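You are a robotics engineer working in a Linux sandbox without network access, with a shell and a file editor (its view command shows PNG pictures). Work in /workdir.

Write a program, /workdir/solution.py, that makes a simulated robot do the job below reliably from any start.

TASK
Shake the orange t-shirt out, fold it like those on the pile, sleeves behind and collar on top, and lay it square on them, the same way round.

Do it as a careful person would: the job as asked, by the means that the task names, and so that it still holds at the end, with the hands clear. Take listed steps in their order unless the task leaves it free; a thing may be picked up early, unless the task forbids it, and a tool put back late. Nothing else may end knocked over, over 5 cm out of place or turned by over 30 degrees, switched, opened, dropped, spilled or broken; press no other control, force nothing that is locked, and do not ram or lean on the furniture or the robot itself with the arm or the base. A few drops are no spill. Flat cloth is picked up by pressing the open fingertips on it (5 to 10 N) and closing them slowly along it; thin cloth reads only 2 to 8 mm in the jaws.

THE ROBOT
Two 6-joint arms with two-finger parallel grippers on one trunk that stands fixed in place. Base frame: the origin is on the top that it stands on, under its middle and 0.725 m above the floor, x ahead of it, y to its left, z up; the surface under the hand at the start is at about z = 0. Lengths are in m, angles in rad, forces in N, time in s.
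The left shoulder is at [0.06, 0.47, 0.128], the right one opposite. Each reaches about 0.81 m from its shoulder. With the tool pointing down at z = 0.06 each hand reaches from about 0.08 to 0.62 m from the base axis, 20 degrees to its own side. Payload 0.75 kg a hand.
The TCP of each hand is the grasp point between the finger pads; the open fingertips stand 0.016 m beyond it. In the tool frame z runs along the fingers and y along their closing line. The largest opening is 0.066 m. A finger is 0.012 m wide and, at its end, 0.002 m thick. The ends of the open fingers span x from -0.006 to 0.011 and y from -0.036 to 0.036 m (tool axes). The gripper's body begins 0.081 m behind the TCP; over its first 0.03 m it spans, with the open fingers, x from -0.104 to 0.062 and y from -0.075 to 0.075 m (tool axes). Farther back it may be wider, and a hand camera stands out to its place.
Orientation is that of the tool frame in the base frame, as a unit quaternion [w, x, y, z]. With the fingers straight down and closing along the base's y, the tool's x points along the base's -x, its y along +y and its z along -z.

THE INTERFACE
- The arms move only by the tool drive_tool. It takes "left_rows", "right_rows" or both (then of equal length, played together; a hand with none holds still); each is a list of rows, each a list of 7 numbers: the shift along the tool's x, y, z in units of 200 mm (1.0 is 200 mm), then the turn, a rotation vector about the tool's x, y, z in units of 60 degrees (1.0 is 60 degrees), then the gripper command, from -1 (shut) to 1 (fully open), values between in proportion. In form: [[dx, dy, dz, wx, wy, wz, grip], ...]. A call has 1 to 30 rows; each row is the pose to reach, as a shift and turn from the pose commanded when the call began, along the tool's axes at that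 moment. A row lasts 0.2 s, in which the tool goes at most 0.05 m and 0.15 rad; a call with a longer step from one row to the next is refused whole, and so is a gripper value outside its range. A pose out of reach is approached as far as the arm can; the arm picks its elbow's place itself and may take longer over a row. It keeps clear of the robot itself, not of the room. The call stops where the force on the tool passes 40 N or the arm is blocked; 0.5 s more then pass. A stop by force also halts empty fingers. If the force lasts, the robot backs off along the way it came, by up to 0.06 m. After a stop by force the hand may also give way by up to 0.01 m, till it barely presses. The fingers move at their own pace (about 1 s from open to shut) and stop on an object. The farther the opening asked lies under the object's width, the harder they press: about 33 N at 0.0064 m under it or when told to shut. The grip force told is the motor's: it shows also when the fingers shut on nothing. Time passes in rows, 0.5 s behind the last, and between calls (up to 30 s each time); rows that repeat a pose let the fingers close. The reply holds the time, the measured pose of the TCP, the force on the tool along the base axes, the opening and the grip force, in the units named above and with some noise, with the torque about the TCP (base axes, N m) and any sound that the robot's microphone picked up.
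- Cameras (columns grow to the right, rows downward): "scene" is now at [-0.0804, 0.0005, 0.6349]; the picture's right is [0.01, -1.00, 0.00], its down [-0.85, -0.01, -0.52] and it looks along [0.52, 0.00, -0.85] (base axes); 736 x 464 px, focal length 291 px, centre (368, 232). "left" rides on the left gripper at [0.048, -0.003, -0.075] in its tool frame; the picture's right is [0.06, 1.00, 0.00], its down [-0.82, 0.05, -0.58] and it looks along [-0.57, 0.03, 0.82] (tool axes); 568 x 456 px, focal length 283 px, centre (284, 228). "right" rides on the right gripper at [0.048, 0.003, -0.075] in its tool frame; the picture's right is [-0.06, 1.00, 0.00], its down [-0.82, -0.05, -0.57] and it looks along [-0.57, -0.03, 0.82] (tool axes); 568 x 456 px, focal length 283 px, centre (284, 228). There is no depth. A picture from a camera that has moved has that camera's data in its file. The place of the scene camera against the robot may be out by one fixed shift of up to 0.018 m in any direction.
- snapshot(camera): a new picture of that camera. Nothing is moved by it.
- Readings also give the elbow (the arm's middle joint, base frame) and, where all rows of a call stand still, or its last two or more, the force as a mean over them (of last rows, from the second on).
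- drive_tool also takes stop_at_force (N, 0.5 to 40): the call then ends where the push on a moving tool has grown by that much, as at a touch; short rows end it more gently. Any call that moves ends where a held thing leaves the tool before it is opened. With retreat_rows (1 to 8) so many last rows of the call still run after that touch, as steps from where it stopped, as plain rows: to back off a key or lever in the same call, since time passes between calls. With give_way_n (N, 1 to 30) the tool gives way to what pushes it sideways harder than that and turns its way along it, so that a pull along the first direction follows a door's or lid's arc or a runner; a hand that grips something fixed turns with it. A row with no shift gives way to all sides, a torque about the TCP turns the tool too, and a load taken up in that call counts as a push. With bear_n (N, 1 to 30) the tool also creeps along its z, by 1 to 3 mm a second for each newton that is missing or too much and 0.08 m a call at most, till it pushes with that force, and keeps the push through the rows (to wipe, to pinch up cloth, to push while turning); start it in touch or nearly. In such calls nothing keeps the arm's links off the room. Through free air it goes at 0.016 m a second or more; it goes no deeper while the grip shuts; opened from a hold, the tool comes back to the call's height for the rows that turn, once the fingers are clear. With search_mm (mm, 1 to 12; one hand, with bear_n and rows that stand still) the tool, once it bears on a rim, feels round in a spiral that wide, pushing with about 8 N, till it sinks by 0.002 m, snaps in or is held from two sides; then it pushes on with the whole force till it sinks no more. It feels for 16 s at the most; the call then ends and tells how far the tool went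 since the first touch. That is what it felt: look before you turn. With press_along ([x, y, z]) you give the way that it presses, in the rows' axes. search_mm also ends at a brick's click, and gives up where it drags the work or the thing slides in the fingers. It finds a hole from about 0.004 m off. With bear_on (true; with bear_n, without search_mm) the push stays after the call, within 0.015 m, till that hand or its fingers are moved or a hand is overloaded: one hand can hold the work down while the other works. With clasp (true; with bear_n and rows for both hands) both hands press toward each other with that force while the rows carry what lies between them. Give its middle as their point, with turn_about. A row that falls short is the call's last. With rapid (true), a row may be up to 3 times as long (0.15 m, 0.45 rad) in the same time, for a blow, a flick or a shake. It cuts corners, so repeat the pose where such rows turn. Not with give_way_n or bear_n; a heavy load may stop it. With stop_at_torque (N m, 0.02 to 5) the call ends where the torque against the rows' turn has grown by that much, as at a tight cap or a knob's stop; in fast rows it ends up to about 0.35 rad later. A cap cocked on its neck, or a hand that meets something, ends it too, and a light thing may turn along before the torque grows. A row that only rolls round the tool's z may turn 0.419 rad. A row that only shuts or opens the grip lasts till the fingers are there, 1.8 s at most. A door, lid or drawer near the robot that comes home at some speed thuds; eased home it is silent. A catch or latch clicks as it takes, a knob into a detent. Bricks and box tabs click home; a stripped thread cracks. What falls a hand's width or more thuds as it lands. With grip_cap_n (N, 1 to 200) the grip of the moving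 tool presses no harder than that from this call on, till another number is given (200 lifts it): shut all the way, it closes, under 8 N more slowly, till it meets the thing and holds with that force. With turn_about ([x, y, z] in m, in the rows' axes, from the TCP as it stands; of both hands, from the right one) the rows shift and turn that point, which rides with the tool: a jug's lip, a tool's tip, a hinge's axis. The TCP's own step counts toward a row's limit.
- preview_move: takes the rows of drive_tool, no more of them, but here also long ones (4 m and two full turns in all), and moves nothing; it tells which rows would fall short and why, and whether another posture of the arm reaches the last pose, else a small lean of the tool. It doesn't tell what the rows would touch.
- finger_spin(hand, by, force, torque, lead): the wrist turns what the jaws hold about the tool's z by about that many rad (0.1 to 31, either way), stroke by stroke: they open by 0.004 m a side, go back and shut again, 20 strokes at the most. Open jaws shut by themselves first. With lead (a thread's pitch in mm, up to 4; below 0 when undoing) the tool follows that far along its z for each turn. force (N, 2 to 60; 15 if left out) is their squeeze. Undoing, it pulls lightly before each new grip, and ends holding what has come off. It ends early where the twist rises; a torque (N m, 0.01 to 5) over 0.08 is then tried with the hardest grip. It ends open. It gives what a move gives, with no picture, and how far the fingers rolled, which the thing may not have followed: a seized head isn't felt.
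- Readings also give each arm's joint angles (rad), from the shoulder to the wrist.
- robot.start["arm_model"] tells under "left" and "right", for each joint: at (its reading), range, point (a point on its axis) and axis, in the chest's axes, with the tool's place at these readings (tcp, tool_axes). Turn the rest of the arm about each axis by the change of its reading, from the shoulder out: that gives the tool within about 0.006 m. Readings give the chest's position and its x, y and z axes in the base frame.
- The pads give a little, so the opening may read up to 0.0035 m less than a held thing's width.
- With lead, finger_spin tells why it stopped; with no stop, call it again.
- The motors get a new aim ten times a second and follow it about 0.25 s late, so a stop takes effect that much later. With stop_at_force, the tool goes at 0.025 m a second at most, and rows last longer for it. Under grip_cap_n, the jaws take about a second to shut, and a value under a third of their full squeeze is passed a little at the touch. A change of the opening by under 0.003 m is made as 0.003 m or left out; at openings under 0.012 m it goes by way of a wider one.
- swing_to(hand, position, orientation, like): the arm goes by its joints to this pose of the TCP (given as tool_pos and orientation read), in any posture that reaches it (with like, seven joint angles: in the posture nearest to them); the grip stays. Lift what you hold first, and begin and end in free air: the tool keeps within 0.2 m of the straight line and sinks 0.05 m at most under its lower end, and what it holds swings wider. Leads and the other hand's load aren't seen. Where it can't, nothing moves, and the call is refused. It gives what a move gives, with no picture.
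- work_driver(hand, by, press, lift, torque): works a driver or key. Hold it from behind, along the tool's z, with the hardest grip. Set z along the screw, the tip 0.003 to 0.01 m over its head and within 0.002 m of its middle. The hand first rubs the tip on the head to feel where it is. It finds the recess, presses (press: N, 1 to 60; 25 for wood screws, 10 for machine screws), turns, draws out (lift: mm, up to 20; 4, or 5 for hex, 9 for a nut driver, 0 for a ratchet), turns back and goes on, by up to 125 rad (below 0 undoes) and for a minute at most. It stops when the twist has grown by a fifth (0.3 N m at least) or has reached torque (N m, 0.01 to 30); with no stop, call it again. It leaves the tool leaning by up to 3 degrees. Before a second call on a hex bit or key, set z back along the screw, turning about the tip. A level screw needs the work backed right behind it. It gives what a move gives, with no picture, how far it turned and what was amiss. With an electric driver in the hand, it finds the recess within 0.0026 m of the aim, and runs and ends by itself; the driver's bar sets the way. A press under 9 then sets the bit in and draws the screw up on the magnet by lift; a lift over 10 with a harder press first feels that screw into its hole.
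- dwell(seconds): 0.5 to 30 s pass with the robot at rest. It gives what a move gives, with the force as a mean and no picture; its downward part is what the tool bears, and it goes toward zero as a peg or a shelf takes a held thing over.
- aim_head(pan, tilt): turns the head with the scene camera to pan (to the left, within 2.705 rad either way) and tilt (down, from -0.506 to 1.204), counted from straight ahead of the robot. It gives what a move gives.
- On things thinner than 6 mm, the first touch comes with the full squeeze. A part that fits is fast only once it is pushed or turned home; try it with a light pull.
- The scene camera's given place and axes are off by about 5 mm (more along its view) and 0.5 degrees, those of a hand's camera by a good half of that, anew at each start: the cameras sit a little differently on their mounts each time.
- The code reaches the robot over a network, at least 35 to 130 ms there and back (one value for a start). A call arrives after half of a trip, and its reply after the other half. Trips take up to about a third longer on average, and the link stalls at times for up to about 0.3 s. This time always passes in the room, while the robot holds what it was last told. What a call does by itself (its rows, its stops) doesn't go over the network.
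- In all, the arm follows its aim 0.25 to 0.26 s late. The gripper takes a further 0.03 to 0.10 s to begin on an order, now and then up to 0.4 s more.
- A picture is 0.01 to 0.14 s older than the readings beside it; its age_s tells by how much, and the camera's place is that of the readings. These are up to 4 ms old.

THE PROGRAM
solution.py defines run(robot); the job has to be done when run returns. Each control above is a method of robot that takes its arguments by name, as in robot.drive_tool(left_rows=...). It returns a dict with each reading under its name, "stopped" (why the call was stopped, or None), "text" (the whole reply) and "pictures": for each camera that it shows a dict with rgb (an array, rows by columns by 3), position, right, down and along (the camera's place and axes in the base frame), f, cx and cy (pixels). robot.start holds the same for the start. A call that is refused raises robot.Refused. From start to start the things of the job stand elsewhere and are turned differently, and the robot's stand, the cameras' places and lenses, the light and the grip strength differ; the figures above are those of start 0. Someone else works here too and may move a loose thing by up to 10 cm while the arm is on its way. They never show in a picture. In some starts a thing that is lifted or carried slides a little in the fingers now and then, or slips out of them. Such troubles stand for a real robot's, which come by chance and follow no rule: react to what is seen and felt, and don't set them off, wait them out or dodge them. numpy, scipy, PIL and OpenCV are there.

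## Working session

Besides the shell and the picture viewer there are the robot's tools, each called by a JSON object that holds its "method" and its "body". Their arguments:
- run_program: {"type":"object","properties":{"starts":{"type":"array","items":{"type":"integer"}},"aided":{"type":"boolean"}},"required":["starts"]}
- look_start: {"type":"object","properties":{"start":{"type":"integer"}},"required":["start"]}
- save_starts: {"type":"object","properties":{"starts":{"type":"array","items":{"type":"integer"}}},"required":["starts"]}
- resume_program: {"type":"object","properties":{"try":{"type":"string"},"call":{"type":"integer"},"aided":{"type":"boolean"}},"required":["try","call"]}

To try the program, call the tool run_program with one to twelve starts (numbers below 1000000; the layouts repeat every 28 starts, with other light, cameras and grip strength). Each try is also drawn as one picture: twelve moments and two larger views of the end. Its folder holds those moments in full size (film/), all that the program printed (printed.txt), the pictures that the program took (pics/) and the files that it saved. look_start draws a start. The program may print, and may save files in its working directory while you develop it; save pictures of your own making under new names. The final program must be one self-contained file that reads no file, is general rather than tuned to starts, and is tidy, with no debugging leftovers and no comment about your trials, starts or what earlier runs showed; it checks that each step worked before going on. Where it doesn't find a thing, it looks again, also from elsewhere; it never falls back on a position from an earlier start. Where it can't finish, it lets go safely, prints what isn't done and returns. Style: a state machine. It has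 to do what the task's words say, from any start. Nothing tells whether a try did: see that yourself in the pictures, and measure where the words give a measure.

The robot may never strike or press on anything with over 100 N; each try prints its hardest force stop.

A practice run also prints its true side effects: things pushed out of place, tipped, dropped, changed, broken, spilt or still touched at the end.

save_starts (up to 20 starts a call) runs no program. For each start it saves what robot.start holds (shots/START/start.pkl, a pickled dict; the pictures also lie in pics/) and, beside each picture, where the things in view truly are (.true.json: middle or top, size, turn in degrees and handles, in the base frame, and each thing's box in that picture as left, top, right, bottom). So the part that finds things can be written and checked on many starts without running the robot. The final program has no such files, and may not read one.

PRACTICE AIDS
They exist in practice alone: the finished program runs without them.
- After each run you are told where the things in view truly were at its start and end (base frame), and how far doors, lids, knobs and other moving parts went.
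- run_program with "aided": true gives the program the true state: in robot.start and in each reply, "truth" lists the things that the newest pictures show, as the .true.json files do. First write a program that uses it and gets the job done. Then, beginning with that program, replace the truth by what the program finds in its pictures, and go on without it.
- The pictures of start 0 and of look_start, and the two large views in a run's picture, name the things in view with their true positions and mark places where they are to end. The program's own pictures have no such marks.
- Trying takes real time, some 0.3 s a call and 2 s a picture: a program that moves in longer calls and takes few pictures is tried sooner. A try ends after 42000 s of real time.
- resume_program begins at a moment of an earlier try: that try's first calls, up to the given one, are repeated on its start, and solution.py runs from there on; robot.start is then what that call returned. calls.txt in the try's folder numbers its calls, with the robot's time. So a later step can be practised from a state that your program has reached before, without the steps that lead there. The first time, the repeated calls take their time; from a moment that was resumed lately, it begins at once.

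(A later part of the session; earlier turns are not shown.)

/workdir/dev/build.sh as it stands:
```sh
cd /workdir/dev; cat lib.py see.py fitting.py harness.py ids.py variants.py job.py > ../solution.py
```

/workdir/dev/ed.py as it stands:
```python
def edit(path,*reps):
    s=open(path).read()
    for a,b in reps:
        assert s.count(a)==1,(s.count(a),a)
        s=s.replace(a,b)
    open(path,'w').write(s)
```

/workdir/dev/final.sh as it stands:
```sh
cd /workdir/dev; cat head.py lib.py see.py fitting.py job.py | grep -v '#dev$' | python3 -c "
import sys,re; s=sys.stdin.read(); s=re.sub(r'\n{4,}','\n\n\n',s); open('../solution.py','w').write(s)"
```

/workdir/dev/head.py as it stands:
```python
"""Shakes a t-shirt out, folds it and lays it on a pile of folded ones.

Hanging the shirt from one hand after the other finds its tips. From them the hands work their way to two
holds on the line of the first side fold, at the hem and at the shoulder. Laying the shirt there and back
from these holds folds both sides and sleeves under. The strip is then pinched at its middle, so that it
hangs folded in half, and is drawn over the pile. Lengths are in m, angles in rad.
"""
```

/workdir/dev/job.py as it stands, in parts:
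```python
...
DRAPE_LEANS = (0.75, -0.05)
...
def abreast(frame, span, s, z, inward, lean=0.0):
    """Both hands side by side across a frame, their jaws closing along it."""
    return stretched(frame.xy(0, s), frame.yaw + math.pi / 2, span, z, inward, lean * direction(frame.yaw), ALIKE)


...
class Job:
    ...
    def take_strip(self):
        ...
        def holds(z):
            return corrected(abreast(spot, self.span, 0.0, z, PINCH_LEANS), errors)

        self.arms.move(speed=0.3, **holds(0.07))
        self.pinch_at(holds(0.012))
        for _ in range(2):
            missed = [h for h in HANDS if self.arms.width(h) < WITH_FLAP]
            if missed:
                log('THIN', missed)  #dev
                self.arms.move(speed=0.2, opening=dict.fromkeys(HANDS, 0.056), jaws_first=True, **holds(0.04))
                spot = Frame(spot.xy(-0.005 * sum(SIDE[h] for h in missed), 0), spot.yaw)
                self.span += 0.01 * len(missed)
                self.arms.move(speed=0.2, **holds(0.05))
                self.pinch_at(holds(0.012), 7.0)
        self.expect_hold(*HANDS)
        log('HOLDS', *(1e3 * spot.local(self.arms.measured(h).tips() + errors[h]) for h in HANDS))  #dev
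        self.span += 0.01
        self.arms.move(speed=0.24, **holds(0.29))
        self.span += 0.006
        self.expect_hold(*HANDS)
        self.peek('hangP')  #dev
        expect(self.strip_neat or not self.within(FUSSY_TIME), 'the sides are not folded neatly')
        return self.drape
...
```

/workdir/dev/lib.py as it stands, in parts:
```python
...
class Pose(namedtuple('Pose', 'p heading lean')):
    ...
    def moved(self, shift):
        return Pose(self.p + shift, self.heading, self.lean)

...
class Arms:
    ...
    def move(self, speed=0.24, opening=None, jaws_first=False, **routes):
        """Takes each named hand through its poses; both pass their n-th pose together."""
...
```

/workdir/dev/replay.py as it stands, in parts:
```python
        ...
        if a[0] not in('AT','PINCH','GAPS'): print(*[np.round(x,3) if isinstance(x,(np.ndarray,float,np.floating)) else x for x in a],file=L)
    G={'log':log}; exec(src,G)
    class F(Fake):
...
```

```bash
cd /workdir/dev; diff job_029.py job.py; diff fitting_029.py fitting.py; diff lib_029.py lib.py; diff see_029.py see.py
```

```text
17a18
> SETTLING = (0.0015, 0.002, 0.0045, 0.009, 0.005)    # how its left, right, near and far edge and its neck move when it is let go
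29,30c30
< MOST_TROUBLES = 12
< NEAT = 0.019            # a shirt with no greater flaw than this is let go at once
---
> MOST_TROUBLES = 15
32,33c32,33
< FUSSY_TIME = 600        # so long a doubtful fold is reason enough to begin anew
< PATIENCE = 900          # and so long any real trouble is
---
> FUSSY_TIME = 800        # so long a doubtful fold is reason enough to begin anew, though less and less so
> PATIENCE = 1200         # and so long any real trouble is
49a50
>     """The poses to ask for; their heights stay, for a pinch finds the table by touch."""
89c90
<         self.pile_errors = None     # how far ahead of its reading each hand truly is on its way over the pile
---
>         self.pile_errors = None     # how far from its reading each hand truly is on its way over the pile
110a112,114
>     def elapsed(self):
>         return self.arms.reading['clock'] - self.robot.start['clock']
> 
112c116
<         return self.arms.reading['clock'] - self.robot.start['clock'] < seconds and self.troubles < MOST_TROUBLES
---
>         return self.elapsed() < seconds and self.troubles < MOST_TROUBLES
166c170
<     def measure_packet(self, view):
---
>     def measure_packet(self, view, settling=0.0):
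175,176c179,181
<         (left, near), (right, far) = box - np.outer((-0.5, 0.5), (pile.width, pile.length + 0.012))
<         middle, neck = (left + right) / 2, neck_offset(shape, pile.frame, -pile.length / 2) - NECK_PARALLAX
---
>         edges = (box - np.outer((-0.5, 0.5), (pile.width, pile.length + 0.012))).T
>         left, right, near, far, neck = np.append(edges, neck_offset(shape, pile.frame, -pile.length / 2) - NECK_PARALLAX) + settling
>         middle = (left + right) / 2
180c185
<         return Packet(np.array([(2 * middle + neck) / 3, near]), misplaced, misshapen, fill)
---
>         return Packet(np.array([(2 * middle + neck) / 3, (near + far) / 2]), misplaced, misshapen, fill)
248c253
<         return corrected(abreast(self.aim, self.span, s, z, DRAPE_LEANS, lean), self.pile_errors)
---
>         return {h: q.moved(-self.pile_errors[h]) for h, q in abreast(self.aim, self.span, s, z, DRAPE_LEANS, lean).items()}
437c442
<         self.aim = Frame(self.pile.frame.xy(-0.004, -0.008), self.pile.frame.yaw)
---
>         self.aim = Frame(self.pile.frame.xy(-0.003, -0.009), self.pile.frame.yaw)
441,443c446,448
<         way = direction(self.aim.yaw)
<         self.pile_errors = {h: way * np.mean([errors[h] @ way for errors in sightings]) for h in HANDS}
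<         log('GAUGE', *(1e3 * self.aim.axes() @ e for errors in sightings for e in errors.values()))  #dev
---
>         errors = np.mean([[sighting[h] for h in HANDS] for sighting in sightings], axis=0)
>         self.pile_errors = dict(zip(HANDS, errors - errors[:, 2].mean() * UP))
>         log('GAUGE', *(1e3 * np.append(self.aim.axes() @ e[:2], e[2]) for e in self.pile_errors.values()))  #dev
452c457
<         log('ERRORS', *(1e3 * spot.axes() @ e for e in errors.values()))  #dev
---
>         log('ERRORS', *(1e3 * spot.axes() @ e[:2] for e in errors.values()))  #dev
469c474
<         log('HOLDS', *(1e3 * spot.local(self.arms.measured(h).tips()[:2] + errors[h]) for h in HANDS))  #dev
---
>         log('HOLDS', *(1e3 * spot.local(self.arms.measured(h).tips() + errors[h]) for h in HANDS))  #dev
471a477
>         self.span += 0.006
484c490
<             log('AT', *(np.append(self.aim.local(arms.measured(h).tips()[:2] + self.pile_errors[h]), arms.measured(h).tips()[2]) for h in HANDS), self.span)  #dev
---
>             log('AT', *(np.append(self.aim.local(arms.measured(h).tips() + self.pile_errors[h]), arms.measured(h).tips()[2] + self.pile_errors[h][2]) for h in HANDS), self.span)  #dev
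487,488c493,495
<         packet = self.measure_packet(self.look())
<         if packet.misplaced > NEAT > packet.misshapen and not self.repeats:
---
>         packet = self.measure_packet(self.look(), SETTLING)
>         most_flaw, least_fill = (np.interp(self.elapsed(), (0, FUSSY_TIME), ends) for ends in ((0.0145, 0.024), (0.885, 0.84)))
>         if packet.misplaced > most_flaw > packet.misshapen and not self.repeats:
491c498
<             self.aim = Frame(self.aim.xy(np.clip(packet.offset * (-0.8, -0.5), -0.015, 0.015)), self.aim.yaw)
---
>             self.aim = Frame(self.aim.xy(np.clip(packet.offset * (-0.75, -0.6), -0.015, 0.015)), self.aim.yaw)
494,495c501
<         flaw, fill = (NEAT + 0.001, 0.875) if self.within(FUSSY_TIME) else (TOLERANCE - 0.001, 0.84)
<         neat = max(packet.misplaced, packet.misshapen) < flaw and packet.fill > fill
---
>         neat = max(packet.misplaced, packet.misshapen) < most_flaw and packet.fill > least_fill
506c512
<         if max(packet.misplaced, packet.misshapen) < TOLERANCE and packet.fill > 0.83 and creases < 5e-4:
---
>         if max(packet.misplaced, packet.misshapen) < TOLERANCE and packet.fill > 0.83 and creases < 8e-4:
107c107
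<         return np.zeros(2)
---
>         return np.zeros(3)
115c115
<     return q[:2] * (fitting > 0.6 and np.linalg.norm(q[:2]) < 0.03)
---
>     return q[:3] * (fitting > 0.6 and np.linalg.norm(q[:2]) < 0.03)
```

```bash
cd /workdir/dev; python3 - <<'E'
from ed import edit
edit('job.py',
("""        self.span += 0.01
        self.arms.move(speed=0.24, **holds(0.29))
        self.span += 0.006
""","""        self.span += 0.01   # the hands part as they rise, which pulls the fold straight
        self.arms.move(speed=0.24, **holds(0.29))
"""),
("""        return {h: q.moved(-self.pile_errors[h]) for h, q in abreast(self.aim, self.span, s, z, DRAPE_LEANS, lean).items()}
""","""        poses = abreast(self.aim, self.span + 0.006, s, z, DRAPE_LEANS, lean)
        return {h: q.moved(-self.pile_errors[h]) for h, q in poses.items()}
"""),
("""SETTLING = (0.0015, 0.002, 0.0045, 0.009, 0.005)    # how its left, right, near and far edge and its neck move when it is let go
""","""# How far the folded shirt's left, right, near and far edge and its neck move when it is let go.
SETTLING = (0.0015, 0.002, 0.0045, 0.009, 0.005)
"""))
E
cat > variants.py <<'E'

def variant(s):
    return {}
E
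sh build.sh; python3 dry.py 0 1 2>&1 | tail -20; G="dict(reject=1,back=1)" python3 dry.py 2 2>&1 | tail; COLLAR=1 python3 dry.py 3 2>&1 | tail; BACK=1 python3 dry.py 4 | tail; OFF=1 V=1 python3 dry.py 5 | tail -30
```

```text
===== 0
  call 61 {'right pitchmax': 0.04} {'left': [0.26, 0.2, 0.38], 'right': [0.08, -0.13, 0.38]}
  call 78 {'hands': 0.023} {'left': [0.19, 0.03, 0.09], 'right': [0.27, -0.01, 0.09]}
  call 79 {'hands': 0.023} {'left': [0.19, 0.03, 0.03], 'right': [0.27, -0.01, 0.03]}
  call 80 {'hands': 0.025} {'left': [0.19, 0.03, 0.02], 'right': [0.27, -0.02, 0.02]}
The shirt is shaken out, folded and laid on the pile.
       end 110
===== 1
  call 4 {'right wall': 0.009} {'left': [0.15, 0.13, 0.13], 'right': [0.2, -0.4, 0.24]}
  call 61 {'right pitchmax': 0.04} {'left': [0.26, 0.2, 0.38], 'right': [0.08, -0.13, 0.39]}
  call 78 {'hands': 0.023} {'left': [0.19, 0.03, 0.09], 'right': [0.27, -0.01, 0.09]}
  call 79 {'hands': 0.023} {'left': [0.19, 0.03, 0.03], 'right': [0.27, -0.01, 0.03]}
  call 80 {'hands': 0.025} {'left': [0.19, 0.03, 0.02], 'right': [0.27, -0.02, 0.02]}
The shirt is shaken out, folded and laid on the pile.
       end 110
  call 163 {'hands': 0.023} {'left': [0.19, 0.03, 0.09], 'right': [0.27, -0.01, 0.09]}
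  call 164 {'hands': 0.023} {'left': [0.19, 0.03, 0.03], 'right': [0.27, -0.01, 0.03]}
  call 165 {'hands': 0.025} {'left': [0.19, 0.03, 0.02], 'right': [0.27, -0.02, 0.02]}
inspect: the shirt does not lie smooth and square on the pile; it is taken off again
  call 235 {'right pitchmax': 0.04} {'left': [0.26, 0.2, 0.38], 'right': [0.08, -0.13, 0.38]}
  call 252 {'hands': 0.023} {'left': [0.19, 0.03, 0.09], 'right': [0.27, -0.01, 0.09]}
  call 253 {'hands': 0.023} {'left': [0.19, 0.03, 0.03], 'right': [0.27, -0.01, 0.03]}
  call 254 {'hands': 0.025} {'left': [0.19, 0.03, 0.02], 'right': [0.27, -0.02, 0.02]}
The shirt is shaken out, folded and laid on the pile.
       end 329
===== 3
  call 62 {'right pitchmax': 0.04} {'left': [0.26, 0.2, 0.38], 'right': [0.08, -0.13, 0.38]}
  call 79 {'hands': 0.023} {'left': [0.19, 0.03, 0.09], 'right': [0.27, -0.01, 0.09]}
  call 80 {'hands': 0.023} {'left': [0.19, 0.03, 0.03], 'right': [0.27, -0.01, 0.03]}
  call 81 {'hands': 0.025} {'left': [0.19, 0.03, 0.02], 'right': [0.27, -0.02, 0.02]}
The shirt is shaken out, folded and laid on the pile.
       end 112
===== 4
take_shoulder: the back is on top; the shirt is taken by its other sleeve
  call 111 {'right pitchmax': 0.04} {'left': [0.26, 0.2, 0.38], 'right': [0.08, -0.13, 0.38]}
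  call 128 {'hands': 0.023} {'left': [0.19, 0.03, 0.09], 'right': [0.27, -0.01, 0.09]}
  call 129 {'hands': 0.023} {'left': [0.19, 0.03, 0.03], 'right': [0.27, -0.01, 0.03]}
  call 130 {'hands': 0.025} {'left': [0.19, 0.03, 0.02], 'right': [0.27, -0.02, 0.02]}
The shirt is shaken out, folded and laid on the pile.
       end 181
  call 4 {'right wall': 0.006} {'left': [0.15, 0.13, 0.13], 'right': [0.2, -0.4, 0.24]}
       find_tips 4
       find_tips 15
       spread 27
SPREAD 0.0 0.7066666666666667 1.0 0.7872340425531915
       take_left_sleeve 33
       lay_by_sleeves 41
       take_hem 47
HEM 1.0 201.91171808818555 [0.30045731 0.30101627]
       lay_by_diagonal 54
YOKE 1.0 1.0 204.3747612245273 [-0.00240298 -0.0018465 ]
       take_shoulder 65
YOKE 1.0 1.0 204.3747612245273 [-0.00240298 -0.0018465 ]
SHOULDER 1.0 205.53304637163856 [ 0.18839859 -0.10240882]
       fold_sides 74
  call 61 {'right pitchmax': 0.04} {'left': [0.26, 0.2, 0.38], 'right': [0.08, -0.13, 0.38]}
HELD [0.161 0.163 0.163 0.162 0.163 0.163 0.164 0.163 0.162] [ 0.00134074 -0.00021481] 0.0 [0.177 0.177]
       check_strip 87
STRIP [ 2.35947938e-01 -9.97890905e-05] 61.999999999999986 [0.163 0.162 0.162 0.162 0.162 0.162 0.162 0.162 0.163] 0.42529848367195733 0.0012058726040221207 neck -0.0003892614104053883 creases 0.0
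       gauge 87
       take_strip 91
  call 78 {'hands': 0.023} {'left': [0.19, 0.03, 0.09], 'right': [0.27, -0.01, 0.09]}
  call 79 {'hands': 0.023} {'left': [0.19, 0.03, 0.03], 'right': [0.27, -0.01, 0.03]}
  call 80 {'hands': 0.025} {'left': [0.19, 0.03, 0.02], 'right': [0.27, -0.02, 0.02]}
       drape 100
PACKET [ 0.00509001 -0.00209111  0.00888907  0.00493344] neck 0.0019678655977653733 flaws 0.008889073510708539 0.0071811223840129446 fill 0.9418837125883972 0
       inspect 110
PACKET [ 0.00359001 -0.00409111  0.00438907 -0.00406656] neck -0.003032134402234627 flaws 0.004389073510708538 0.007681122384012945 fill 0.9418837125883972 0
The shirt is shaken out, folded and laid on the pile.
       end 110
```

```bash
cd /workdir/dev; for f in lib see fitting job; do cp $f.py ${f}_030.py; done; sh final.sh; cd ..; python3 -m py_compile solution.py && echo ok; grep -n "log(\|peek\|V\.\|#dev\|dev_start" solution.py; wc solution.py; python3 -m pyflakes solution.py 2>&1 | head; cp solution.py dev/solution_030.py
```

```text
ok
308:        self.shade = np.log(r + 0.01)
394:    shade = np.log(cv2.GaussianBlur(picture['rgb'].astype(np.float32).mean(2), (0, 0), 0.6) + 10)
 1070  6295 54188 solution.py
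python3.13: No module named pyflakes
```

{"method": "run_program", "body": {"starts": [152,153,154,155,156,157,158,159,160,161,162,163]}}

```text
start 152: the program ran to its end; ended at 298 s after 165 calls; force stops 0; side effects: none; picture: runs/030_start152/film.png
truly, at the start (base frame, m): orange t-shirt middle [0.237, 0.221, 0.03], its own corners (two of the hem, then the upper outer ends) [[0.272, 0.232, 0.002], [0.297, 0.178, 0.002], [0.292, 0.22, 0.023], [0.209, 0.202, 0.001]], the middle of its top edge [0.245, 0.15, 0.003], 21% lying open
truly, at the end (base frame, m): orange t-shirt middle [0.521, -0.088, 0.056], its own corners (two of the hem, then the upper outer ends) [[0.488, -0.193, 0.046], [0.423, -0.132, 0.05], [0.495, -0.163, 0.059], [0.494, -0.113, 0.048]], the middle of its top edge [0.45, -0.162, 0.043], 27% lying open
drape: the shirt does not lie neatly on the pile
The shirt is shaken out, folded and laid on the pile.

start 153: the program ran to its end; ended at 163 s after 89 calls; force stops 0; side effects: none; picture: runs/030_start153/film.png
truly, at the start (base frame, m): orange t-shirt middle [0.141, 0.257, 0.03], its own corners (two of the hem, then the upper outer ends) [[0.171, 0.278, 0.002], [0.211, 0.236, 0.002], [0.193, 0.273, 0.023], [0.12, 0.23, 0.001]], the middle of its top edge [0.171, 0.192, 0.003], 21% lying open
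truly, at the end (base frame, m): orange t-shirt middle [0.492, -0.05, 0.058], its own corners (two of the hem, then the upper outer ends) [[0.449, -0.137, 0.056], [0.381, -0.079, 0.046], [0.507, -0.127, 0.068], [0.459, -0.064, 0.054]], the middle of its top edge [0.428, -0.138, 0.043], 26% lying open
The shirt is shaken out, folded and laid on the pile.

start 154: the program ran to its end; ended at 459 s after 251 calls; force stops 0; side effects: none; picture: runs/030_start154/film.png
truly, at the start (base frame, m): orange t-shirt middle [0.157, 0.193, 0.03], its own corners (two of the hem, then the upper outer ends) [[0.194, 0.194, 0.002], [0.205, 0.136, 0.002], [0.21, 0.178, 0.023], [0.125, 0.18, 0.001]], the middle of its top edge [0.148, 0.121, 0.003], 21% lying open
truly, at the end (base frame, m): orange t-shirt middle [0.487, -0.12, 0.057], its own corners (two of the hem, then the upper outer ends) [[0.452, -0.238, 0.052], [0.399, -0.149, 0.055], [0.439, -0.174, 0.059], [0.464, -0.156, 0.055]], the middle of its top edge [0.423, -0.206, 0.043], 26% lying open; folded teal t-shirt middle [0.48, -0.131, 0.031], turned 136.0 degrees
fold_sides: the sides are not folded evenly; once more
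drape: the shirt does not lie neatly on the pile
drape: the shirt does not lie neatly on the pile
The shirt is shaken out, folded and laid on the pile.

start 155: the program ran to its end; ended at 180 s after 92 calls; force stops 0; side effects: none; picture: runs/030_start155/film.png
truly, at the start (base frame, m): orange t-shirt middle [0.151, 0.098, 0.03], its own corners (two of the hem, then the upper outer ends) [[0.187, 0.105, 0.002], [0.208, 0.051, 0.002], [0.205, 0.092, 0.023], [0.121, 0.08, 0.001]], the middle of its top edge [0.154, 0.026, 0.003], 21% lying open
truly, at the end (base frame, m): orange t-shirt middle [0.487, -0.125, 0.056], its own corners (two of the hem, then the upper outer ends) [[0.453, -0.236, 0.046], [0.399, -0.17, 0.051], [0.458, -0.184, 0.063], [0.46, -0.174, 0.057]], the middle of its top edge [0.412, -0.203, 0.044], 28% lying open; folded teal t-shirt middle [0.48, -0.131, 0.031], turned 136.0 degrees
The shirt is shaken out, folded and laid on the pile.

start 156: the program ran to its end; ended at 149 s after 86 calls; force stops 0; side effects: none; picture: runs/030_start156/film.png
truly, at the start (base frame, m): orange t-shirt middle [0.149, 0.121, 0.03], its own corners (two of the hem, then the upper outer ends) [[0.18, 0.141, 0.002], [0.219, 0.097, 0.002], [0.202, 0.135, 0.023], [0.128, 0.095, 0.001]], the middle of its top edge [0.177, 0.055, 0.003], 21% lying open
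truly, at the end (base frame, m): orange t-shirt middle [0.481, -0.129, 0.056], its own corners (two of the hem, then the upper outer ends) [[0.448, -0.238, 0.055], [0.368, -0.173, 0.046], [0.473, -0.211, 0.072], [0.454, -0.147, 0.052]], the middle of its top edge [0.413, -0.207, 0.064], 26% lying open; folded teal t-shirt middle [0.48, -0.131, 0.031], turned 136.0 degrees
The shirt is shaken out, folded and laid on the pile.

start 157: the program ran to its end; ended at 176 s after 99 calls; force stops 0; side effects: none; picture: runs/030_start157/film.png
truly, at the start (base frame, m): orange t-shirt middle [0.112, 0.13, 0.03], its own corners (two of the hem, then the upper outer ends) [[0.147, 0.142, 0.002], [0.174, 0.09, 0.002], [0.166, 0.131, 0.023], [0.085, 0.109, 0.001]], the middle of its top edge [0.124, 0.059, 0.003], 21% lying open
truly, at the end (base frame, m): orange t-shirt middle [0.482, -0.116, 0.057], its own corners (two of the hem, then the upper outer ends) [[0.451, -0.208, 0.05], [0.402, -0.14, 0.044], [0.463, -0.187, 0.065], [0.46, -0.161, 0.053]], the middle of its top edge [0.419, -0.203, 0.043], 28% lying open; folded teal t-shirt middle [0.48, -0.131, 0.031], turned 136.0 degrees
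fold_sides: the sides are not folded evenly; once more
drape: the shirt does not lie square on the pile; once more
The shirt is shaken out, folded and laid on the pile.

start 158: the program ran to its end; ended at 147 s after 84 calls; force stops 0; side effects: none; picture: runs/030_start158/film.png
truly, at the start (base frame, m): orange t-shirt middle [0.226, 0.144, 0.03], its own corners (two of the hem, then the upper outer ends) [[0.257, 0.164, 0.002], [0.297, 0.122, 0.002], [0.279, 0.159, 0.023], [0.206, 0.117, 0.001]], the middle of its top edge [0.256, 0.078, 0.003], 21% lying open
truly, at the end (base frame, m): orange t-shirt middle [0.482, -0.129, 0.055], its own corners (two of the hem, then the upper outer ends) [[0.45, -0.216, 0.047], [0.391, -0.152, 0.056], [0.481, -0.198, 0.061], [0.424, -0.163, 0.051]], the middle of its top edge [0.405, -0.207, 0.043], 27% lying open; folded teal t-shirt middle [0.48, -0.131, 0.031], turned 136.0 degrees
The shirt is shaken out, folded and laid on the pile.

start 159: the program ran to its end; ended at 364 s after 192 calls; force stops 0; side effects: none; picture: runs/030_start159/film.png
truly, at the start (base frame, m): orange t-shirt middle [0.135, 0.257, 0.03], its own corners (two of the hem, then the upper outer ends) [[0.171, 0.264, 0.002], [0.191, 0.209, 0.002], [0.189, 0.251, 0.023], [0.105, 0.241, 0.001]], the middle of its top edge [0.137, 0.185, 0.003], 21% lying open
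truly, at the end (base frame, m): orange t-shirt middle [0.492, -0.052, 0.054], its own corners (two of the hem, then the upper outer ends) [[0.447, -0.157, 0.048], [0.389, -0.095, 0.048], [0.495, -0.127, 0.067], [0.461, -0.084, 0.047]], the middle of its top edge [0.41, -0.114, 0.048], 27% lying open
fold_sides: the sides are not folded evenly; once more
drape: the shirt does not lie neatly on the pile
lay_by_diagonal: the shoulder does not lie flat; once more
fold_sides: the sides are not folded evenly; once more
The shirt is shaken out, folded and laid on the pile.

start 160: the program ran to its end; ended at 371 s after 198 calls; force stops 0; side effects: none; picture: runs/030_start160/film.png
truly, at the start (base frame, m): orange t-shirt middle [0.198, 0.136, 0.03], its own corners (two of the hem, then the upper outer ends) [[0.222, 0.164, 0.002], [0.272, 0.134, 0.002], [0.244, 0.165, 0.023], [0.186, 0.104, 0.001]], the middle of its top edge [0.246, 0.081, 0.003], 21% lying open
truly, at the end (base frame, m): orange t-shirt middle [0.484, -0.122, 0.056], its own corners (two of the hem, then the upper outer ends) [[0.447, -0.208, 0.046], [0.368, -0.136, 0.043], [0.446, -0.195, 0.054], [0.447, -0.148, 0.05]], the middle of its top edge [0.424, -0.212, 0.043], 27% lying open; folded teal t-shirt middle [0.48, -0.131, 0.031], turned 136.0 degrees
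spread: stopped in row 4 (left hand): the held thing left the tool; the commanded pose is now the measured one
drape: the shirt does not lie neatly on the pile
take_hem: no corner of the hem lies flat
The shirt is shaken out, folded and laid on the pile.

start 161: the program ran to its end; ended at 674 s after 371 calls; force stops 0; side effects: none; picture: runs/030_start161/film.png
truly, at the start (base frame, m): orange t-shirt middle [0.095, 0.247, 0.03], its own corners (two of the hem, then the upper outer ends) [[0.129, 0.259, 0.002], [0.158, 0.208, 0.002], [0.149, 0.249, 0.023], [0.068, 0.226, 0.001]], the middle of its top edge [0.108, 0.176, 0.003], 21% lying open
truly, at the end (base frame, m): orange t-shirt middle [0.484, -0.054, 0.057], its own corners (two of the hem, then the upper outer ends) [[0.438, -0.14, 0.055], [0.365, -0.08, 0.051], [0.477, -0.119, 0.077], [0.441, -0.092, 0.048]], the middle of its top edge [0.399, -0.116, 0.044], 27% lying open
drape: the shirt does not lie neatly on the pile
lay_by_diagonal: the shoulder does not lie flat; once more
take_shoulder: the back is on top; the shirt is taken by its other sleeve
take_shoulder: the back is on top; the shirt is taken by its other sleeve
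drape: the shirt does not lie neatly on the pile
fold_sides: the sides are not folded evenly; once more
fold_sides: the sides are not folded evenly; once more
The shirt is shaken out, folded and laid on the pile.

start 162: the program ran to its end; ended at 164 s after 89 calls; force stops 0; side effects: none; picture: runs/030_start162/film.png
truly, at the start (base frame, m): orange t-shirt middle [0.119, 0.124, 0.03], its own corners (two of the hem, then the upper outer ends) [[0.15, 0.144, 0.002], [0.19, 0.1, 0.002], [0.172, 0.138, 0.023], [0.098, 0.097, 0.001]], the middle of its top edge [0.149, 0.058, 0.003], 21% lying open
truly, at the end (base frame, m): orange t-shirt middle [0.486, -0.12, 0.055], its own corners (two of the hem, then the upper outer ends) [[0.452, -0.197, 0.046], [0.374, -0.156, 0.05], [0.484, -0.187, 0.073], [0.452, -0.125, 0.047]], the middle of its top edge [0.414, -0.194, 0.043], 27% lying open; folded teal t-shirt middle [0.48, -0.131, 0.031], turned 136.0 degrees
The shirt is shaken out, folded and laid on the pile.

start 163: the program ran to its end; ended at 158 s after 93 calls; force stops 0; side effects: none; picture: runs/030_start163/film.png
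truly, at the start (base frame, m): orange t-shirt middle [0.168, 0.089, 0.03], its own corners (two of the hem, then the upper outer ends) [[0.199, 0.108, 0.002], [0.238, 0.064, 0.002], [0.221, 0.102, 0.023], [0.146, 0.062, 0.001]], the middle of its top edge [0.196, 0.022, 0.003], 21% lying open
truly, at the end (base frame, m): orange t-shirt middle [0.488, -0.132, 0.054], its own corners (two of the hem, then the upper outer ends) [[0.445, -0.231, 0.047], [0.361, -0.165, 0.051], [0.491, -0.183, 0.061], [0.443, -0.166, 0.055]], the middle of its top edge [0.41, -0.196, 0.048], 27% lying open; folded teal t-shirt middle [0.48, -0.131, 0.031], turned 136.0 degrees
drape: the shirt does not lie square on the pile; once more
The shirt is shaken out, folded and laid on the pile.
```

```bash
cd /workdir/dev; python3 replay.py 030; RES=0.0008 python3 judge.py 030
```

```text
Traceback (most recent call last):
  File "/workdir/dev/replay.py", line 28, in <module>
    with contextlib.redirect_stdout(out): G['run'](F(s%28))
                                          ~~~~~~~~^^^^^^^^^
  File "<string>", line 1105, in run
  File "<string>", line 656, in step
  File "<string>", line 824, in pick_up
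NameError: name 'V' is not defined
Traceback (most recent call last):
  File "/workdir/dev/judge.py", line 26, in <module>
    for f in [f for t,f in __import__('pickle').load(open(f'/workdir/runs/{run}_start{s}/tags.pkl','rb')) if t in('survey','check_strip')][::-1]:
                                                     ~~~~^^^^^^^^^^^^^^^^^^^^^^^^^^^^^^^^^^^^^^^^^^^^^^^
FileNotFoundError: [Errno 2] No such file or directory: '/workdir/runs/030_start152/tags.pkl'
```

View /workdir/dev/o.png

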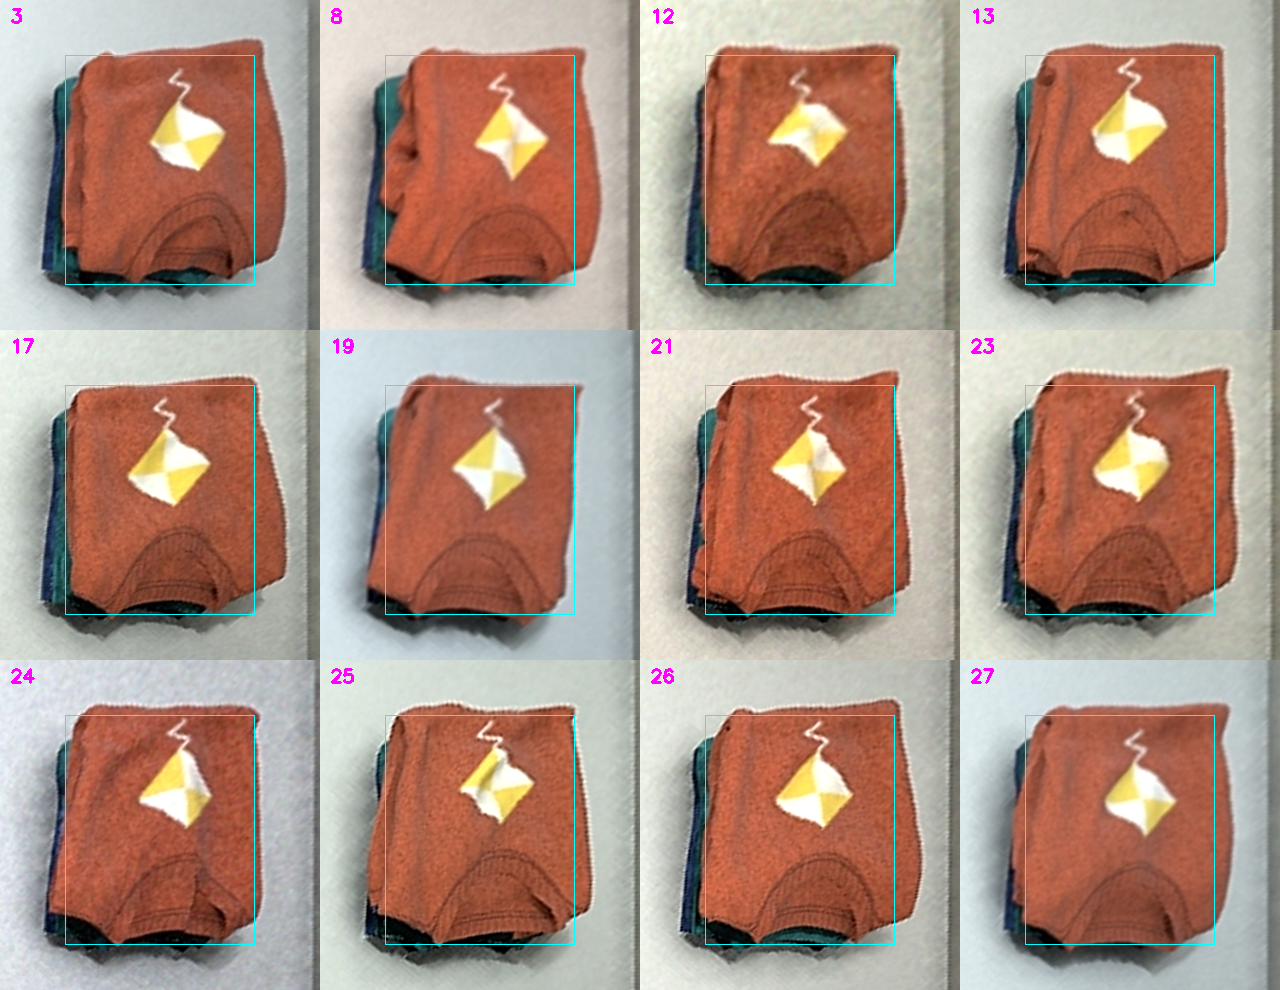

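```bash
cd /workdir/dev; sed -i "s/G={'log':log}/G={'log':log,'V':{}}/" replay.py; python3 replay.py 030; RES=0.0008 python3 judge.py 030
```

```text
152 same 43 43
153 same 23 23
154 same 64 64
155 same 23 23
156 same 23 23
157 same 25 25
158 same 22 22
159 same 48 48
160 out of step ('/workdir/runs/030_start160/pics/058_left.png', 'scene', {'state': 'find_tips', 'k': 0})
160 ('differs', ['take_hem: no corner of the hem lies flat', 'find_tips: the right hand holds nothing']) 11 50
161 out of step ('/workdir/runs/030_start161/pics/246_left.png', 'scene', {'state': 'find_tips', 'k': 0})
161 ('differs', ['drape: the shirt does not lie neatly on the pile', 'lay_by_diagonal: the shoulder does not lie flat; once more', 'take_shoulder: the back is on top; the shirt is taken by its other sleeve', 'take_shoulder: the back is on top; the shirt is taken by its other sleeve', 'take_hem: no corner of the hem lies flat', 'find_tips: the right hand holds nothing']) 50 89
162 same 23 23
163 same 24 24
152 pile [ 0.512 -0.101] 44.6 0.192 0.217 box [[-91, 104], [-101, 117]] neck -0 flaws 0.0129 0.0065 fill 0.907 crease 1.2
153 pile [ 0.481 -0.058] 44.8 0.192 0.218 box [[-90, 105], [-102, 121]] neck 20 flaws 0.0159 0.0126 fill 0.884 crease 4.0
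154 pile [ 0.483 -0.13 ] 44.3 0.195 0.218 box [[-99, 109], [-103, 121]] neck 16 flaws 0.0130 0.0131 fill 0.895 crease 2.2
155 pile [ 0.481 -0.129] 45.3 0.192 0.217 box [[-95, 99], [-105, 117]] neck 11 flaws 0.0100 0.0086 fill 0.915 crease 5.0
156 pile [ 0.481 -0.129] 45.1 0.194 0.216 box [[-84, 94], [-109, 112]] neck 15 flaws 0.0130 0.0158 fill 0.909 crease 1.4
157 pile [ 0.483 -0.13 ] 45.2 0.193 0.217 box [[-107, 91], [-110, 118]] neck 6 flaws 0.0100 0.0133 fill 0.878 crease 0.3
158 pile [ 0.484 -0.127] 45.2 0.197 0.217 box [[-83, 100], [-113, 115]] neck 0 flaws 0.0158 0.0143 fill 0.949 crease 2.4
159 pile [ 0.484 -0.058] 45.1 0.192 0.219 box [[-92, 92], [-101, 121]] neck -9 flaws 0.0150 0.0093 fill 0.892 crease 0.4
160 pile [ 0.481 -0.129] 45.0 0.194 0.217 box [[-102, 98], [-107, 115]] neck 17 flaws 0.0138 0.0192 fill 0.878 crease 1.4
161 pile [ 0.489 -0.055] 45.3 0.198 0.22 box [[-101, 90], [-108, 116]] neck -18 flaws 0.0144 0.0123 fill 0.893 crease 0.0
162 pile [ 0.485 -0.128] 44.9 0.195 0.219 box [[-102, 103], [-102, 118]] neck 0 flaws 0.0141 0.0099 fill 0.920 crease 0.9
163 pile [ 0.481 -0.13 ] 44.9 0.194 0.216 box [[-85, 108], [-108, 111]] neck -7 flaws 0.0114 0.0184 fill 0.907 crease 0.1
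```

View /workdir/dev/o.png

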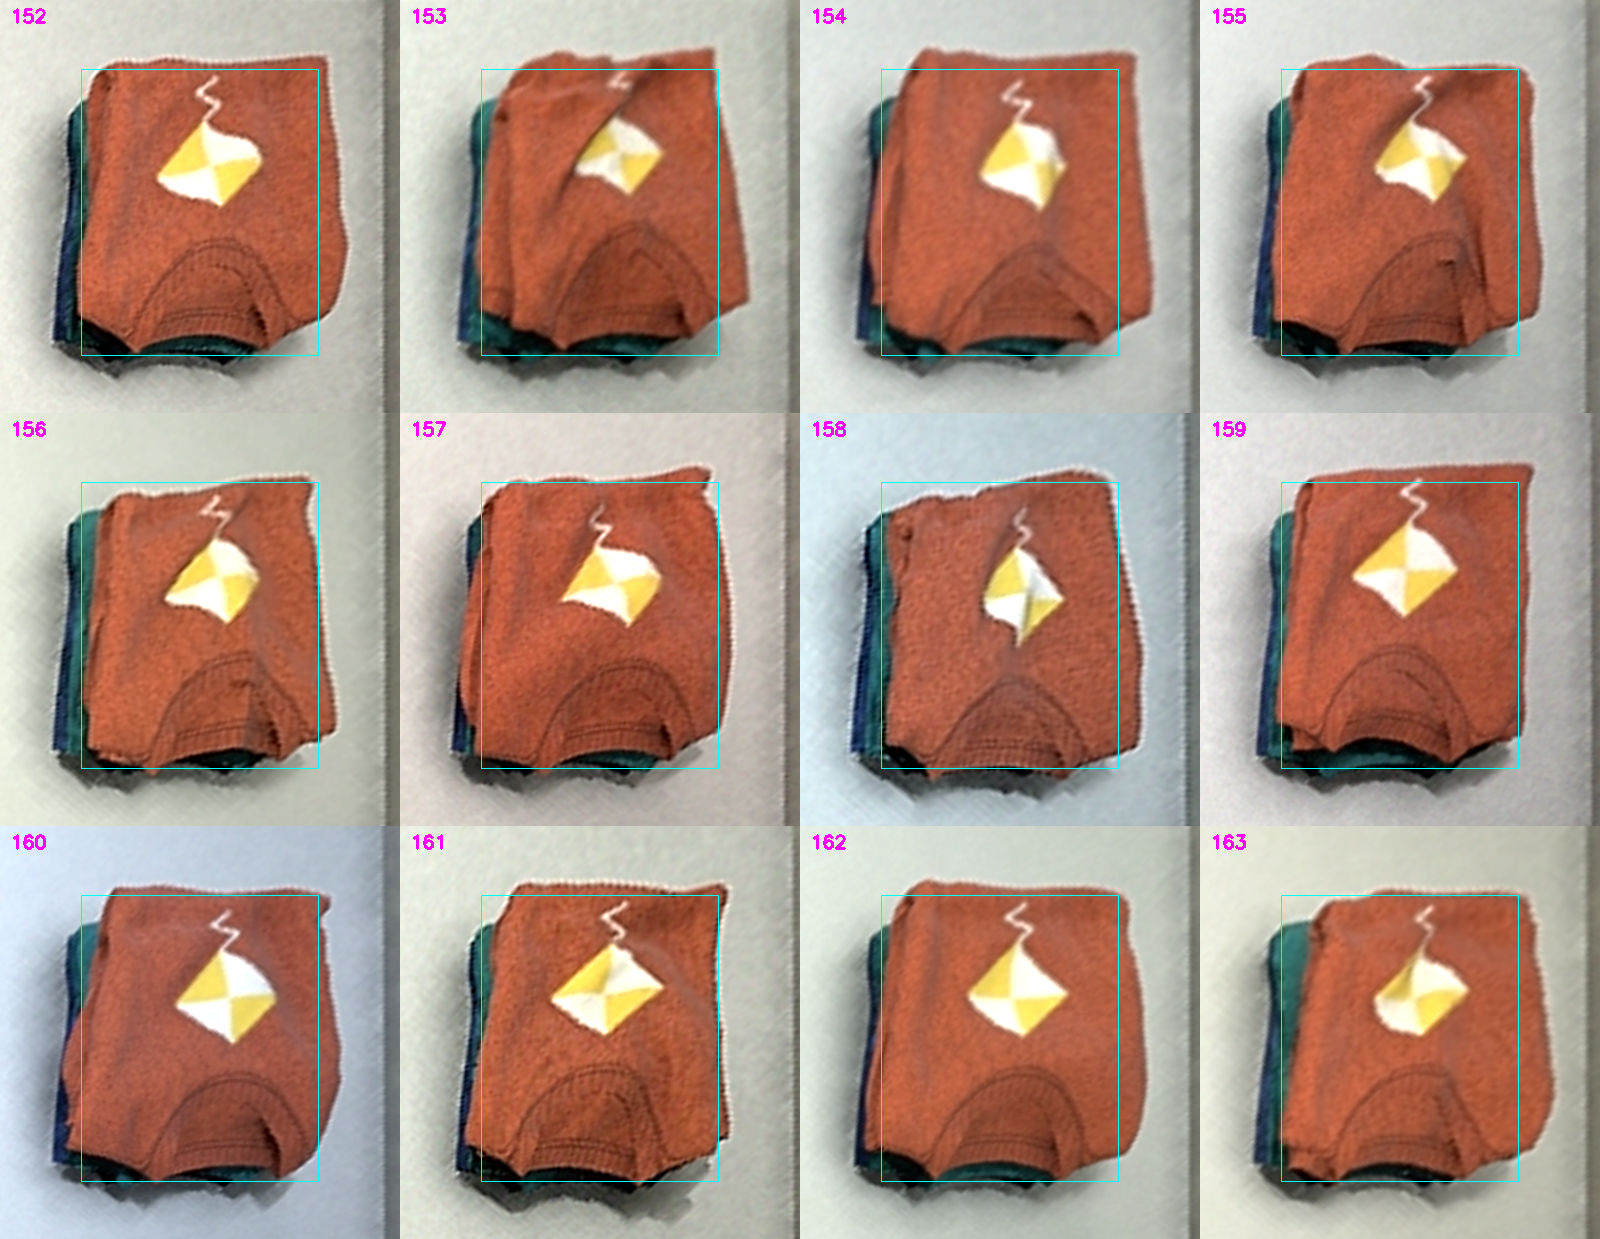

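```bash
cd /workdir/dev; ls ../runs/030_start153 ../runs/030_start153/film; cat > tr.py <<'E'
import sys,re,numpy as np,math
# paste-free: numbers from the run reply
T={152:([0.521,-0.088],[[0.488,-0.193],[0.423,-0.132]],[0.45,-0.162],(0.51,-0.103)),
153:([0.492,-0.05],[[0.449,-0.137],[0.381,-0.079]],[0.428,-0.138],(0.48,-0.06)),
154:([0.487,-0.12],[[0.452,-0.238],[0.399,-0.149]],[0.423,-0.206],(0.48,-0.131)),
155:([0.487,-0.125],[[0.453,-0.236],[0.399,-0.17]],[0.412,-0.203],(0.48,-0.131)),
156:([0.481,-0.129],[[0.448,-0.238],[0.368,-0.173]],[0.413,-0.207],(0.48,-0.131)),
157:([0.482,-0.116],[[0.451,-0.208],[0.402,-0.14]],[0.419,-0.203],(0.48,-0.131)),
158:([0.482,-0.129],[[0.45,-0.216],[0.391,-0.152]],[0.405,-0.207],(0.48,-0.131)),
159:([0.492,-0.052],[[0.447,-0.157],[0.389,-0.095]],[0.41,-0.114],(0.48,-0.06)),
160:([0.484,-0.122],[[0.447,-0.208],[0.368,-0.136]],[0.424,-0.212],(0.48,-0.131)),
161:([0.484,-0.054],[[0.438,-0.14],[0.365,-0.08]],[0.399,-0.116],(0.48,-0.06)),
162:([0.486,-0.12],[[0.452,-0.197],[0.374,-0.156]],[0.414,-0.194],(0.48,-0.131)),
163:([0.488,-0.132],[[0.445,-0.231],[0.361,-0.165]],[0.41,-0.196],(0.48,-0.131))}
a=math.radians(46); A=np.array([[math.sin(a),-math.cos(a)],[math.cos(a),math.sin(a)]])
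for s,(m,h,n,p) in T.items():
    f=lambda x:(1e3*(A@(np.array(x)-p))).round().astype(int).tolist()
    print(s,'middle',f(m),'hem',f(h[0]),f(h[1]),'neck',f(n))
E
python3 tr.py
```

```text
../runs/030_start153:
calls.txt
film
film.png
log.txt
pics
printed.txt
solution.py
tags.pkl

../runs/030_start153/film:
00_0s.png
01_10s.png
02_24s.png
03_31s.png
04_45s.png
05_66s.png
06_85s.png
07_96s.png
08_124s.png
09_132s.png
10_160s.png
11_163s.png
152 middle [-3, 18] hem [47, -80] [-42, -81] neck [-2, -84]
153 middle [2, 16] hem [31, -77] [-58, -82] neck [17, -92]
154 middle [-3, 13] hem [54, -96] [-46, -69] neck [11, -94]
155 middle [1, 9] hem [54, -94] [-31, -84] neck [1, -99]
156 middle [-1, 2] hem [51, -99] [-51, -108] neck [5, -101]
157 middle [-9, 12] hem [33, -76] [-50, -61] neck [6, -94]
158 middle [0, 3] hem [37, -82] [-49, -77] neck [-1, -107]
159 middle [3, 14] hem [44, -93] [-41, -88] neck [-13, -87]
160 middle [-3, 9] hem [30, -78] [-77, -81] neck [16, -97]
161 middle [-1, 7] hem [25, -87] [-69, -94] neck [-19, -97]
162 middle [-3, 12] hem [26, -67] [-59, -92] neck [-4, -91]
163 middle [6, 5] hem [44, -96] [-62, -107] neck [-5, -95]
```

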